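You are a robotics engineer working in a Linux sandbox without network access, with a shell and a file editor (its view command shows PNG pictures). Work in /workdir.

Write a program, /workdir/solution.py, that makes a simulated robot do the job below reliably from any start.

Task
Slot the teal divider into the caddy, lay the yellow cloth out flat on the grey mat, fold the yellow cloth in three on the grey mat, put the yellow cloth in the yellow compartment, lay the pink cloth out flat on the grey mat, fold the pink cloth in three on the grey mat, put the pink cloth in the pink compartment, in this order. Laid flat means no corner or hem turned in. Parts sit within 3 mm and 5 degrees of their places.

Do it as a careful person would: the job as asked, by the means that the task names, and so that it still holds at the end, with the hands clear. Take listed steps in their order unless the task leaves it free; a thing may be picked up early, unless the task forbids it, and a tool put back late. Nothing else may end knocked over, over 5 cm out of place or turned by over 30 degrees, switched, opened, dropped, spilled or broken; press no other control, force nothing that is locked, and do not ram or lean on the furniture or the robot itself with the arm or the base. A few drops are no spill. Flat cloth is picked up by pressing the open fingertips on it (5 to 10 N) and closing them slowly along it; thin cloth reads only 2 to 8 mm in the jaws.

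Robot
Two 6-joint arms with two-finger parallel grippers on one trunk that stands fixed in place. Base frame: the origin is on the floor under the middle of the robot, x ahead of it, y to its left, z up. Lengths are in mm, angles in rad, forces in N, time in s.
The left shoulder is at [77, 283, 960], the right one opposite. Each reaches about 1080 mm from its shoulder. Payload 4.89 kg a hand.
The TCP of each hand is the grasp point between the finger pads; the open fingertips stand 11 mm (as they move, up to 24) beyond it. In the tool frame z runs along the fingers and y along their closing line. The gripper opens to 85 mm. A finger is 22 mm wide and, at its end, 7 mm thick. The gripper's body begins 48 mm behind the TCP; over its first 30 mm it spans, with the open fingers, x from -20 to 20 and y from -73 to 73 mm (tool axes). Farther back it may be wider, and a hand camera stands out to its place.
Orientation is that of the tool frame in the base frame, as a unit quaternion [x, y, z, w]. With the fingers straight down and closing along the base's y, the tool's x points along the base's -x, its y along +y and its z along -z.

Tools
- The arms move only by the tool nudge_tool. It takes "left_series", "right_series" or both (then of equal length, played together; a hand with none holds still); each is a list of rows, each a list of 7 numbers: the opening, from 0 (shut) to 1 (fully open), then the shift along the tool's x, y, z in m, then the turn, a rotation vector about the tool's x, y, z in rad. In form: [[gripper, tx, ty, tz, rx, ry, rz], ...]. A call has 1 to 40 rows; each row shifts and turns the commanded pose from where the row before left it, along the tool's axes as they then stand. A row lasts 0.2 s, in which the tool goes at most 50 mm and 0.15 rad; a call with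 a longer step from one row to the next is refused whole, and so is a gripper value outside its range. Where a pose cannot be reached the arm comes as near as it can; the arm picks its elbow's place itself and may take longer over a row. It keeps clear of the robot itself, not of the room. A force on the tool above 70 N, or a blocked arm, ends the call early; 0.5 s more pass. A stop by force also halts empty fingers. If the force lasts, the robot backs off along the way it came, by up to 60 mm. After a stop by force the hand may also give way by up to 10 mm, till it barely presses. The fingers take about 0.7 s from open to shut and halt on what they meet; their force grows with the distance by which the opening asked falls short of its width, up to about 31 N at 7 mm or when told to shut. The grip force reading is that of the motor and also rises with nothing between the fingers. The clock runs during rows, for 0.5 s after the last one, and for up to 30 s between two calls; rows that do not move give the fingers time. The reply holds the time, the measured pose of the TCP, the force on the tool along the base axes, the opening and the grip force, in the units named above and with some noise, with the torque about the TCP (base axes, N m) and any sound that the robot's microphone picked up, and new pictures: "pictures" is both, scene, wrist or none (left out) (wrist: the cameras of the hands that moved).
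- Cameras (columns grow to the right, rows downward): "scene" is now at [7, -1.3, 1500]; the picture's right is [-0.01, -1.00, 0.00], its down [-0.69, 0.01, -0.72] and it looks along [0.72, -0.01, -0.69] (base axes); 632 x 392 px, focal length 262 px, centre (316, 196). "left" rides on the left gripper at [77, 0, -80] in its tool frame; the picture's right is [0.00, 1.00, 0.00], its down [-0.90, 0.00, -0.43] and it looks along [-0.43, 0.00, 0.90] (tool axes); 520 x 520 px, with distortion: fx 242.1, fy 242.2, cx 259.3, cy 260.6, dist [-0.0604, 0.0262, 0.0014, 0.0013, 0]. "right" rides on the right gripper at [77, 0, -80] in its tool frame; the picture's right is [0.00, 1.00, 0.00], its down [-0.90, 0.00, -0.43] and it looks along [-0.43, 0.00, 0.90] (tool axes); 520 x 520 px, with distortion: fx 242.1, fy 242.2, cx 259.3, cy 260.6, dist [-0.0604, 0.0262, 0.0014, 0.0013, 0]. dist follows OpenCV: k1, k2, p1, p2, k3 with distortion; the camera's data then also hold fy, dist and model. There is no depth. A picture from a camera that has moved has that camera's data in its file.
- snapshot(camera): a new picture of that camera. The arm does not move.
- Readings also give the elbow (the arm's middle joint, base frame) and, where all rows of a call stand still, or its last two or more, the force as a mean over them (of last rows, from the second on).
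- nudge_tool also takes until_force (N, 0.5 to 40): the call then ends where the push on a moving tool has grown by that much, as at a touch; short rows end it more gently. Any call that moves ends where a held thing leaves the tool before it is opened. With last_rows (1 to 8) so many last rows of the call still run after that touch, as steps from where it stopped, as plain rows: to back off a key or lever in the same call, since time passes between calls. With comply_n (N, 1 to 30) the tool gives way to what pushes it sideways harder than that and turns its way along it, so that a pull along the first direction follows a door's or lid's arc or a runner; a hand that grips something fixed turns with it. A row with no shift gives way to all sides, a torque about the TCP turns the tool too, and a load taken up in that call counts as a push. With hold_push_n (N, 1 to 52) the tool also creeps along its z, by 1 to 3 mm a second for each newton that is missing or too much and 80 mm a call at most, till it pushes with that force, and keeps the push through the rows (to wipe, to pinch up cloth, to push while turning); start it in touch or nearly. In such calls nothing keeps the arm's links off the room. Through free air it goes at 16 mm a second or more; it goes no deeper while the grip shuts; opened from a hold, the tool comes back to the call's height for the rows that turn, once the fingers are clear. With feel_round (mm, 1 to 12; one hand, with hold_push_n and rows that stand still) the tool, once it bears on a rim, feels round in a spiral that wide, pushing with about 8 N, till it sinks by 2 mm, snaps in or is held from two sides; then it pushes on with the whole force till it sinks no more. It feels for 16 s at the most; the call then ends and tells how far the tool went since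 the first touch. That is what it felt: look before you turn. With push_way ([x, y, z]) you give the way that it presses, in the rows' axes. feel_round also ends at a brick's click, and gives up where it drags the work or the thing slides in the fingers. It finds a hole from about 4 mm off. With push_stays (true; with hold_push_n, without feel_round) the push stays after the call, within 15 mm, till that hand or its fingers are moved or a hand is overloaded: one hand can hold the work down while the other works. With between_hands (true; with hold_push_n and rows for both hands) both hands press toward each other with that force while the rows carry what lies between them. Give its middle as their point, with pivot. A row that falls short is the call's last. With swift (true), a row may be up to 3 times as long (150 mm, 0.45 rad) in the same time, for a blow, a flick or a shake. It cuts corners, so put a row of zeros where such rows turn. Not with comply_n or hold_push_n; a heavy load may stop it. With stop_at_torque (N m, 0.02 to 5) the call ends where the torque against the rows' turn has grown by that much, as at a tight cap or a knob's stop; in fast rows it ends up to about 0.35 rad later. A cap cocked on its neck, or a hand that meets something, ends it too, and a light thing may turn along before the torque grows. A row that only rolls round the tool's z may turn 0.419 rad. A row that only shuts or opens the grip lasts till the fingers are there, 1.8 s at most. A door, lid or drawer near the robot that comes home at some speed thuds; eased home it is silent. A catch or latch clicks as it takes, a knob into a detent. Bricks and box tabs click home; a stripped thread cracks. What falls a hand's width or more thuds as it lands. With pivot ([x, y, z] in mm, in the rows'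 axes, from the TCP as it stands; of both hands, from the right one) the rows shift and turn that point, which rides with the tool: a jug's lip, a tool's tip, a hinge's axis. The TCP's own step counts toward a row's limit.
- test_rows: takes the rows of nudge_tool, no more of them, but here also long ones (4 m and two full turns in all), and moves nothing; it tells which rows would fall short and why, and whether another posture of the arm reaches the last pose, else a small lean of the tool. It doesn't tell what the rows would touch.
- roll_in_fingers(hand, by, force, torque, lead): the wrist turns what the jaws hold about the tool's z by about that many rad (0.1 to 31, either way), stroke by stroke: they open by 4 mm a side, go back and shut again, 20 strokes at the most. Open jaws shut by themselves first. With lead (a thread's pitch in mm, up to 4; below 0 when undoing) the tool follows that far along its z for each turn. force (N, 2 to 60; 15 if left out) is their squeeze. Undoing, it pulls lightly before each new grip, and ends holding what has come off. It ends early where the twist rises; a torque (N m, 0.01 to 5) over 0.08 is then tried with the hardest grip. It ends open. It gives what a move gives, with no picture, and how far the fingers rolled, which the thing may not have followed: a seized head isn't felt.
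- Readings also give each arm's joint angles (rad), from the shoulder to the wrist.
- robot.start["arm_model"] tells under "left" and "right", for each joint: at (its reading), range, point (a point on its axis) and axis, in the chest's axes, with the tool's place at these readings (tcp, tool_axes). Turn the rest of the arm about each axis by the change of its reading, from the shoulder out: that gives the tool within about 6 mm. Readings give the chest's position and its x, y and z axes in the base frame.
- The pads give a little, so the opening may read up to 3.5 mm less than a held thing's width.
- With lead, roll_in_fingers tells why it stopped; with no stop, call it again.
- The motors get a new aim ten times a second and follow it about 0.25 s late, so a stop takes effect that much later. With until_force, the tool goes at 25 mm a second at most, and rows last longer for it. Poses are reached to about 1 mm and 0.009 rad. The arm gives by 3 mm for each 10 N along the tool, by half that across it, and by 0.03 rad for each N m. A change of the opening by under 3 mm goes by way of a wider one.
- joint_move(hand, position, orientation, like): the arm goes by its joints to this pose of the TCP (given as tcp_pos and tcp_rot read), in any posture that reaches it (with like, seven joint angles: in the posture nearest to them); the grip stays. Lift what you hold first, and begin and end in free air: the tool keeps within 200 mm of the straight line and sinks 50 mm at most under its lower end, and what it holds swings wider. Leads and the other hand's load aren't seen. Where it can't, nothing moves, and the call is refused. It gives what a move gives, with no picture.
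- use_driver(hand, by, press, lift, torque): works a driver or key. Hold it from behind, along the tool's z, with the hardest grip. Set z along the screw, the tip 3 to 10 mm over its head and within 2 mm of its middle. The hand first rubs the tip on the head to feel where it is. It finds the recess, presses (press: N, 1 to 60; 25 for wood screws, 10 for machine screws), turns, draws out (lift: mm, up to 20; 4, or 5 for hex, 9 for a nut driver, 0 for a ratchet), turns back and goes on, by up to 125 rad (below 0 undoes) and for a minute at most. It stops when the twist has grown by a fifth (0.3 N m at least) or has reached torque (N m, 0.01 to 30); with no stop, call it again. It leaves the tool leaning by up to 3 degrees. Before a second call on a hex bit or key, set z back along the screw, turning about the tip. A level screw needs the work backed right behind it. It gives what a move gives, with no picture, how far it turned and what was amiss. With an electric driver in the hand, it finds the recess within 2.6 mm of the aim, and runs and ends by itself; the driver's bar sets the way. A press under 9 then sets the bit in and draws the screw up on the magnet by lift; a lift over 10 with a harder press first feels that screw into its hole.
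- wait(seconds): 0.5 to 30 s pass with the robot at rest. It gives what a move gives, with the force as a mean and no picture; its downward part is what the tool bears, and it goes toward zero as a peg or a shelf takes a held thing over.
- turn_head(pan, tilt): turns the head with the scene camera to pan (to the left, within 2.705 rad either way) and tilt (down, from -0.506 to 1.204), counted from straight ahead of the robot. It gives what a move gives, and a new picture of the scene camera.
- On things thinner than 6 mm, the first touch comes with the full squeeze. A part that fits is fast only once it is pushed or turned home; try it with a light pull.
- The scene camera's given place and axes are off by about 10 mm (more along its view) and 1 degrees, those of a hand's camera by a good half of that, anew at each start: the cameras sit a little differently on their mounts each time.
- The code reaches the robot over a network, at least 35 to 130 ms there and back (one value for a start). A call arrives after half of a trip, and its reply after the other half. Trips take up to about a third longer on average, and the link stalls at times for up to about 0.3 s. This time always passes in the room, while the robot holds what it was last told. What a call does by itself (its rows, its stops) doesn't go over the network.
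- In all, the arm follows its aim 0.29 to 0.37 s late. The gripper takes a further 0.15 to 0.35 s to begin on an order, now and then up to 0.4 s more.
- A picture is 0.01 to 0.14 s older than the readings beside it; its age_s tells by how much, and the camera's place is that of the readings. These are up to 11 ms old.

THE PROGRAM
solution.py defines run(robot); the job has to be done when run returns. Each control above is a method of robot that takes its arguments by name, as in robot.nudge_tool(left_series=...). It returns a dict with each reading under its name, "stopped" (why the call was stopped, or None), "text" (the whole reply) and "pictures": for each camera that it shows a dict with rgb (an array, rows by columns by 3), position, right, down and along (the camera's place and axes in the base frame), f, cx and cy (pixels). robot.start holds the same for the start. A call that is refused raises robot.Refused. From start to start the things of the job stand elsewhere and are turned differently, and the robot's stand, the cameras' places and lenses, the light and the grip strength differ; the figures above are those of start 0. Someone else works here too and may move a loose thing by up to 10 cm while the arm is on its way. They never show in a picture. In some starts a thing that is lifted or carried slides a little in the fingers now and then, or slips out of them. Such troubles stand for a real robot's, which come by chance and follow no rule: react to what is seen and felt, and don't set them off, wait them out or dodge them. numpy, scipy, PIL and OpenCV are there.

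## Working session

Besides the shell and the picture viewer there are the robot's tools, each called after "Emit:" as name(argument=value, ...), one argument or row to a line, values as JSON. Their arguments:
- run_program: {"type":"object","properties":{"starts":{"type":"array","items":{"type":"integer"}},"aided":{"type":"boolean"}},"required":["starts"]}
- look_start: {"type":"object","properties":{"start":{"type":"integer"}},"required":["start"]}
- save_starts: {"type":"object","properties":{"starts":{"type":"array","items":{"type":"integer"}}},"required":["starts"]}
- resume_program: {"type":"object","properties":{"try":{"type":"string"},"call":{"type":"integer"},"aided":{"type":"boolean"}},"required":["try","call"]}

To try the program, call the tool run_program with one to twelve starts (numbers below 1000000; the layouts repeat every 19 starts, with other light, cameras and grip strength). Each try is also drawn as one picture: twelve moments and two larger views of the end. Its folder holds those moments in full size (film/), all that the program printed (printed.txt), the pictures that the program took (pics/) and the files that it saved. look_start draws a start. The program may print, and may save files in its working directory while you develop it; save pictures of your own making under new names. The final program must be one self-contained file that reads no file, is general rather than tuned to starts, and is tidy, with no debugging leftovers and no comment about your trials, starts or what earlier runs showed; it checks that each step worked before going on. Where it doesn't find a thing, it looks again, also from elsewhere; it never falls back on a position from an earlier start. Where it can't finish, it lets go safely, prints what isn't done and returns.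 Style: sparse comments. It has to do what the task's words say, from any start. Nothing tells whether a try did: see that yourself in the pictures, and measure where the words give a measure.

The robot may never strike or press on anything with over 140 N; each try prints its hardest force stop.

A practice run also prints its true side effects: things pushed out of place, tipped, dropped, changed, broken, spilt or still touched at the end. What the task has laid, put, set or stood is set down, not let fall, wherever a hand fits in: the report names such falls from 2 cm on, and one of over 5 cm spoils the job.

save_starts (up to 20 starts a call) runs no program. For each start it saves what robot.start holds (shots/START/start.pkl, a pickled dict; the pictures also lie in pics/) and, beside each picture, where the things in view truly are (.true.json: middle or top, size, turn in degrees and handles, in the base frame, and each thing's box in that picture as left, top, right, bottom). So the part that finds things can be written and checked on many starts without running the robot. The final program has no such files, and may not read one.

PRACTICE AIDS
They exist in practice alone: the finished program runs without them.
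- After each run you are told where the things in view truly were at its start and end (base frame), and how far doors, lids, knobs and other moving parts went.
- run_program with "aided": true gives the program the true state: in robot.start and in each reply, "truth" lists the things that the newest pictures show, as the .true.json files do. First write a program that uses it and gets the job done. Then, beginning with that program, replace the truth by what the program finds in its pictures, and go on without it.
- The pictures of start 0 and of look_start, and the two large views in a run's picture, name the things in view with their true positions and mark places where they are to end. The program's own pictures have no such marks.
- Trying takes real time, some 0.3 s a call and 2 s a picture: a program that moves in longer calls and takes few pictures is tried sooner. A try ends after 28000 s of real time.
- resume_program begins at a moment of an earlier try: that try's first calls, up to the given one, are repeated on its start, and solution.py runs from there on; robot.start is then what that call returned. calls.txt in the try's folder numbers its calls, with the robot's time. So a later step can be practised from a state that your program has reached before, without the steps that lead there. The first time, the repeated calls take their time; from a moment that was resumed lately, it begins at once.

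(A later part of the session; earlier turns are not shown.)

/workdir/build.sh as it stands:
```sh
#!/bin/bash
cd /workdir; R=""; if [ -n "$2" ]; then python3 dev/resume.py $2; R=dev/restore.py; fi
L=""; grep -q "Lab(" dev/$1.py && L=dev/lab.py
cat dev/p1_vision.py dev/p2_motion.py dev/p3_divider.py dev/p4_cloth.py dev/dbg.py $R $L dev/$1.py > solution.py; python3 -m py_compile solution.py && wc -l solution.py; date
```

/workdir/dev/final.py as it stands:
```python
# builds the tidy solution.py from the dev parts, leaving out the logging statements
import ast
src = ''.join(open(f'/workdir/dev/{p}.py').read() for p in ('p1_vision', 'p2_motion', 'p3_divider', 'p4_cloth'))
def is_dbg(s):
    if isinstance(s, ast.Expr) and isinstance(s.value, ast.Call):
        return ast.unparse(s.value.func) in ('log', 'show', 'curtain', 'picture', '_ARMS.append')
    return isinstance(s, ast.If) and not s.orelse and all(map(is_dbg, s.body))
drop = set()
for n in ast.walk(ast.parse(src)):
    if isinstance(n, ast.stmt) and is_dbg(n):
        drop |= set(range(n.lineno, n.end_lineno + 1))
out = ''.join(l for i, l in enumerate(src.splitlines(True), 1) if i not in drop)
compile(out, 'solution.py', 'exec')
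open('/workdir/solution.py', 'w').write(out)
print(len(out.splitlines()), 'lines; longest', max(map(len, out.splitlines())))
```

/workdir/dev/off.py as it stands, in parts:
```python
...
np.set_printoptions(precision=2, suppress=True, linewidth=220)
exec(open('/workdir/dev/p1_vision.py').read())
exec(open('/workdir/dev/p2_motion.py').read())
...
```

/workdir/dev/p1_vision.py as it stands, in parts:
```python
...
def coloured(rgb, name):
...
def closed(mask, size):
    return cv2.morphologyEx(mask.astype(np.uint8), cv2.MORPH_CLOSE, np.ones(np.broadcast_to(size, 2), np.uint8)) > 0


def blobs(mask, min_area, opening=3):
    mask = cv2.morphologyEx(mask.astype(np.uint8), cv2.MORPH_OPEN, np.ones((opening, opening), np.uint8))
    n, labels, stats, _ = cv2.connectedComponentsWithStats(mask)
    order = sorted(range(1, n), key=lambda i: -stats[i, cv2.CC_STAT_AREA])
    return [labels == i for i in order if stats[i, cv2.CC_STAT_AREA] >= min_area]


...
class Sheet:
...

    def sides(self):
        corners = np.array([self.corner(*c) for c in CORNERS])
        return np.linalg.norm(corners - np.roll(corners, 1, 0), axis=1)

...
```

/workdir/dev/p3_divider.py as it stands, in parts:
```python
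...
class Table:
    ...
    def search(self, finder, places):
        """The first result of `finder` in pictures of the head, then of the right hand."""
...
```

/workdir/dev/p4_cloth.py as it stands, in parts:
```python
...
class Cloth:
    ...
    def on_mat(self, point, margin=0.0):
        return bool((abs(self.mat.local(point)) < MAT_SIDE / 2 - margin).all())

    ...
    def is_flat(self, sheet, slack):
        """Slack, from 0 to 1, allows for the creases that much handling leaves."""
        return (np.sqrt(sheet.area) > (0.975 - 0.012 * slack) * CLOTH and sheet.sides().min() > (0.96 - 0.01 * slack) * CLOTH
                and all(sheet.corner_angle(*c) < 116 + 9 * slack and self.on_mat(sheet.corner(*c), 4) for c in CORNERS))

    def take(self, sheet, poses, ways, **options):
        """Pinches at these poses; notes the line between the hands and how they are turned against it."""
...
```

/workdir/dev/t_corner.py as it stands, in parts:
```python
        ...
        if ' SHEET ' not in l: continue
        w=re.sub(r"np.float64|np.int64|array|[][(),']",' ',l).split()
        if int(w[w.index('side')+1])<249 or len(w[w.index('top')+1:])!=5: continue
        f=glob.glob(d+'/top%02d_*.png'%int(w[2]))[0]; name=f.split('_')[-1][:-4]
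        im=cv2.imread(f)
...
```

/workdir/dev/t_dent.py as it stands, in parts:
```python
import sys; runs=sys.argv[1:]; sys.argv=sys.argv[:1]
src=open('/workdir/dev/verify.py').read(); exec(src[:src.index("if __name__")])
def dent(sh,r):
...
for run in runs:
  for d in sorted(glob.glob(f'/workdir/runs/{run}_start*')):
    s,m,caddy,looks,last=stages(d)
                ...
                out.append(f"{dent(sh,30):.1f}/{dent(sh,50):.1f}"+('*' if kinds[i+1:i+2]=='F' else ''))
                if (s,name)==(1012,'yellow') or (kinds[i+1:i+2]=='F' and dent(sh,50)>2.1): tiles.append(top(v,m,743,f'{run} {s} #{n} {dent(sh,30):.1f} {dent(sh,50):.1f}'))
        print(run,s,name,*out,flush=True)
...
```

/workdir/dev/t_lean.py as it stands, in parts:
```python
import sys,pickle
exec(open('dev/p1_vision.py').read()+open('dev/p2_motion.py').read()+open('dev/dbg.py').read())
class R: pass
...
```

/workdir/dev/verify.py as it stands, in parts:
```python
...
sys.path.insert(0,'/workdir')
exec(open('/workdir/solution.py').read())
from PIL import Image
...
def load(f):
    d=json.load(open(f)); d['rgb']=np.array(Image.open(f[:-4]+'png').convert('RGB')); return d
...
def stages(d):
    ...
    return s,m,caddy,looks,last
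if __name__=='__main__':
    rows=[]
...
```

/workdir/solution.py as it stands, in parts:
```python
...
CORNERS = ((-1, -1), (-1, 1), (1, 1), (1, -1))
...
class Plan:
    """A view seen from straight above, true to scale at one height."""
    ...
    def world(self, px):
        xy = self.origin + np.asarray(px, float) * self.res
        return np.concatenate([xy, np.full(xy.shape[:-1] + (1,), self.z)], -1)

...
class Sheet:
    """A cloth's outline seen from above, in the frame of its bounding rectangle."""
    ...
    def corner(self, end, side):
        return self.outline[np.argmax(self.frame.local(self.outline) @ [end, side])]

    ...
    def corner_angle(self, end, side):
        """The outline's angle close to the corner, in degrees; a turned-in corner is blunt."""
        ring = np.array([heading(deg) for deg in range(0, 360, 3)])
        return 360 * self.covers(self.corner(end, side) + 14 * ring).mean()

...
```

View /workdir/v/a.png

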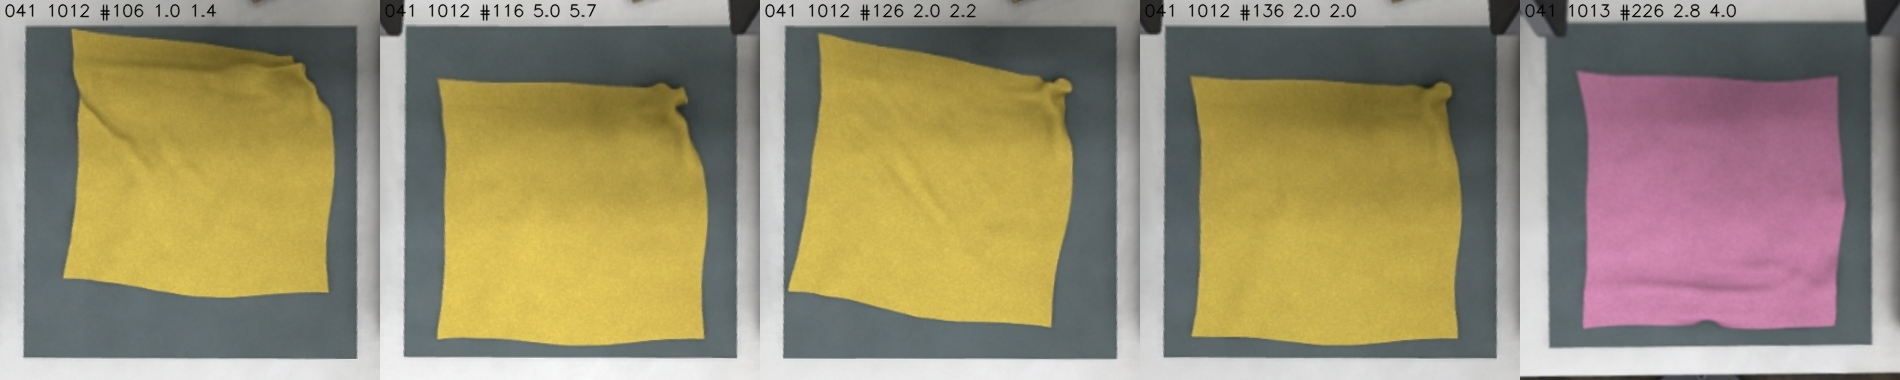

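```bash
cd /workdir; cat > dev/t_shade.py <<'EOF'
import sys; runs=sys.argv[1:]; sys.argv=sys.argv[:1]
src=open('/workdir/dev/verify.py').read(); exec(src[:src.index("if __name__")])
import pickle
data=[]
for run in runs:
  for d in sorted(glob.glob(f'/workdir/runs/{run}_start*')):
    try: s,m,caddy,looks,last=stages(d)
    except Exception as e: print(d,e); continue
    for name,L in looks.items():
        kinds=''.join('F' if sh.size[0]<125 and sh.size[1]>235 else 'o' if np.sqrt(sh.area)>246 else '.' for _,_,sh in L)
        for i,(n,v,sh) in enumerate(L):
            if kinds[i]=='o': data.append(dict(tag=f'{run} {s} #{n}',name=name,final=kinds[i+1:i+2]=='F',rgb=sh.plan.rgb.astype(np.float16),mask=sh.mask,origin=sh.plan.origin))
pickle.dump(data,open('/tmp/flats.pkl','wb')); print(len(data),sum(d['final'] for d in data))
EOF
python3 dev/t_shade.py 041 037 034 033 032 031
cat > dev/t_shade2.py <<'EOF'
import pickle,sys
exec(open('/workdir/solution.py').read())
data=pickle.load(open('/tmp/flats.pkl','rb'))
def sheet(d):
    p=Plan.__new__(Plan); p.origin=d['origin']; p.res=1.; p.z=743; n=d['mask'].shape[0]; p.grid=p.world(np.stack(np.meshgrid(np.arange(n),np.arange(n)),-1)); p.rgb=d['rgb'].astype(np.float32)
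    return Sheet(p,d['mask'])
def pucker(sh):
    inner=ndimage.binary_erosion(sh.mask,iterations=4).astype(np.float32)
    shade=np.log(sh.plan.rgb.max(-1)+0.02)*inner
    fine,coarse=(cv2.GaussianBlur(shade,(0,0),s)/(cv2.GaussianBlur(inner,(0,0),s)+1e-6) for s in (1.5,6))
    r=abs(fine-coarse)*inner
    near=np.min([np.linalg.norm(sh.plan.grid-sh.corner(*c),axis=-1) for c in CORNERS],0)<45
    rim=~ndimage.binary_erosion(sh.mask,iterations=25)
    return r[near].max(),r[rim].max(),r.max()
res=[]
for d in data:
    if d['final']:
        sh=sheet(d); res.append((pucker(sh),d))
res.sort(key=lambda r:-r[0][1])
print(np.round([r[0] for r in res],3)[:25]); print(np.percentile([r[0] for r in res],[10,50,75,90],axis=0))
tiles=[]
for p,d in res[:15]:
    im=np.ascontiguousarray(np.clip(d['rgb'].astype(np.float32)*215,0,255).astype(np.uint8).transpose(1,0,2)[::-1,::-1,::-1][40:-40,40:-40])
    cv2.putText(im,d['tag']+' '+str(np.round(np.array(p,float),3)),(4,16),0,0.5,(0,0,0),1,cv2.LINE_AA); tiles.append(im)
cv2.imwrite('/workdir/v/a.png',np.vstack([np.hstack(tiles[i:i+5]) for i in range(0,15,5)]))
EOF
python3 dev/t_shade2.py
```

```text
472 114
[[0.113 0.113 0.113]
 [0.042 0.104 0.104]
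 [0.033 0.103 0.103]
 [0.1   0.1   0.1  ]
 [0.094 0.094 0.094]
 [0.057 0.065 0.07 ]
 [0.043 0.063 0.064]
 [0.039 0.057 0.057]
 [0.056 0.056 0.056]
 [0.064 0.055 0.064]
 [0.055 0.055 0.055]
 [0.053 0.053 0.08 ]
 [0.052 0.053 0.067]
 [0.05  0.052 0.052]
 [0.052 0.052 0.052]
 [0.027 0.05  0.05 ]
 [0.03  0.049 0.049]
 [0.047 0.047 0.047]
 [0.028 0.046 0.048]
 [0.029 0.046 0.05 ]
 [0.042 0.046 0.046]
 [0.041 0.045 0.05 ]
 [0.051 0.043 0.051]
 [0.028 0.043 0.052]
 [0.036 0.043 0.043]]
[[0.02361956 0.02886749 0.03202889]
 [0.02986503 0.03753295 0.04087471]
 [0.03856443 0.04298659 0.04907572]
 [0.04885796 0.05321095 0.05927214]]
```

View /workdir/v/a.png

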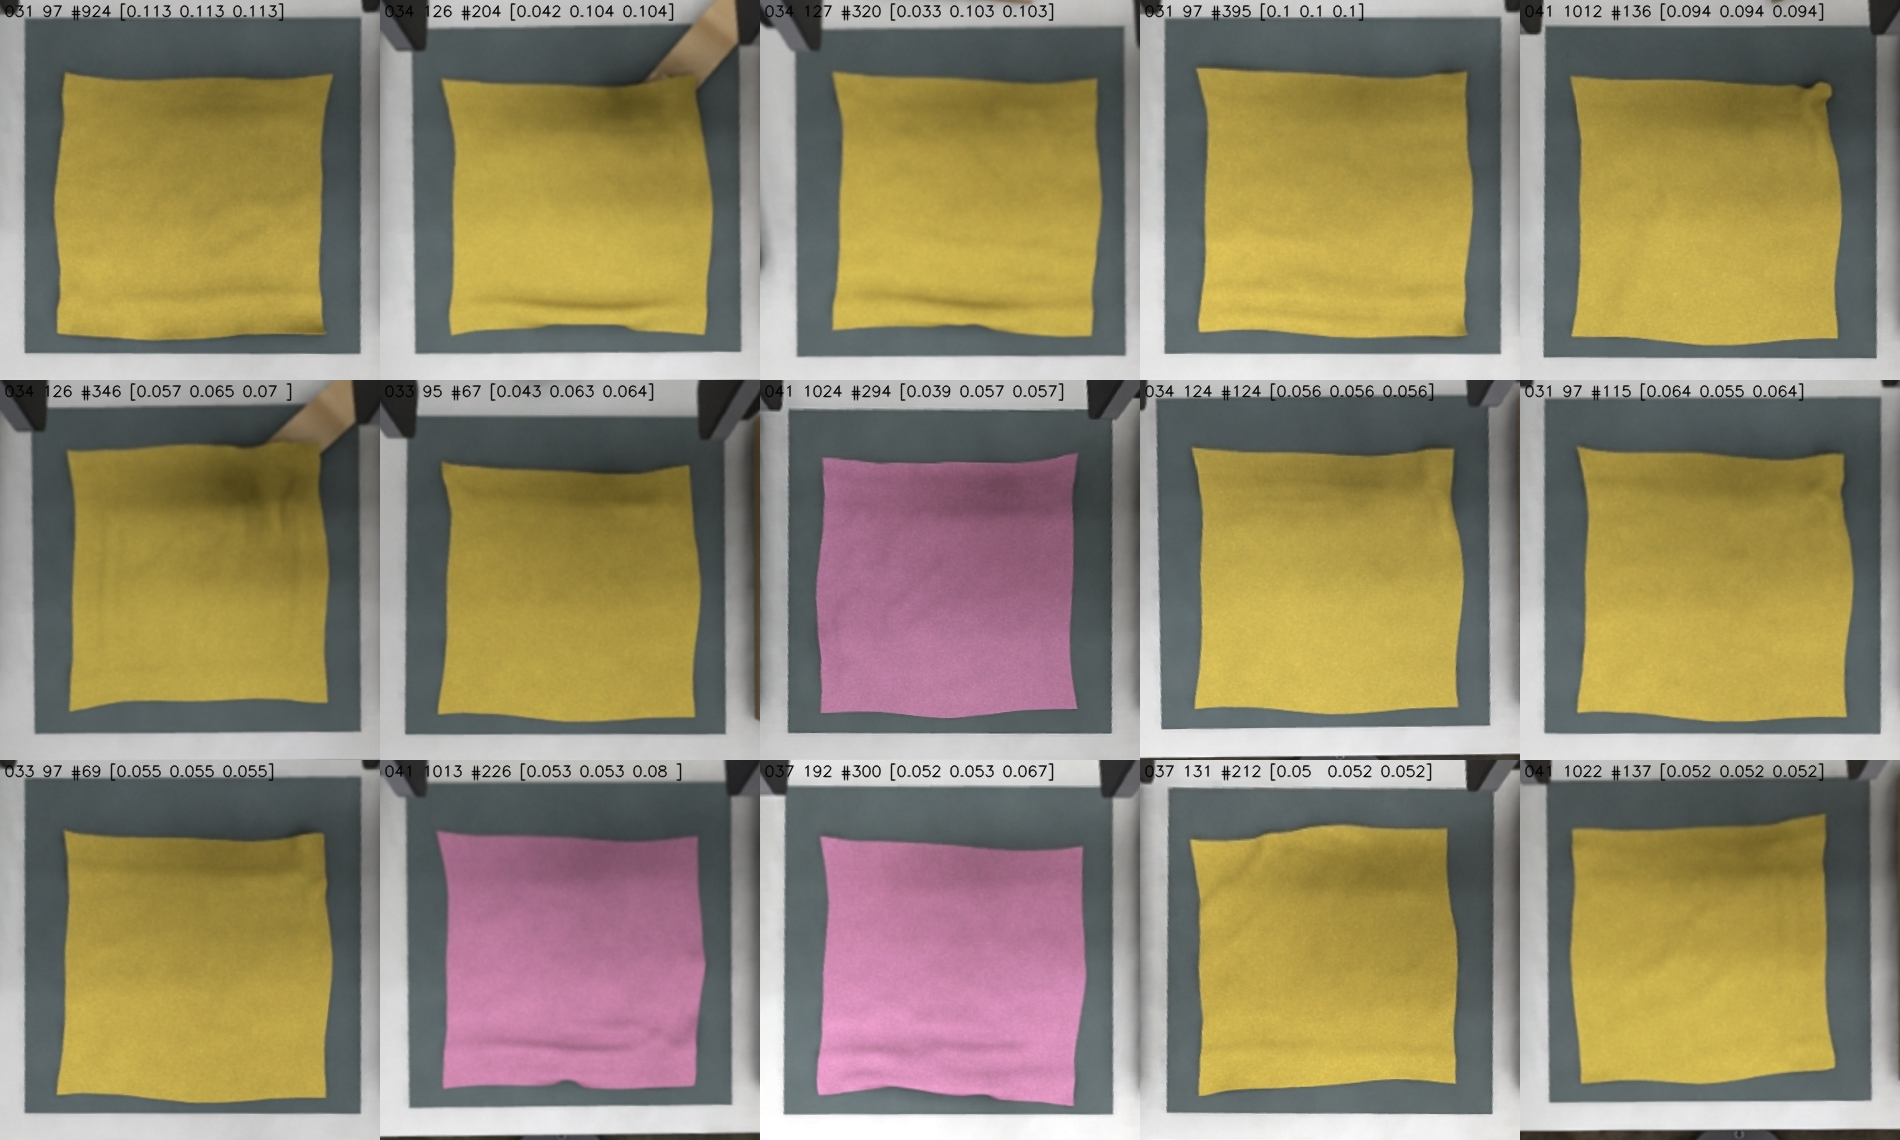

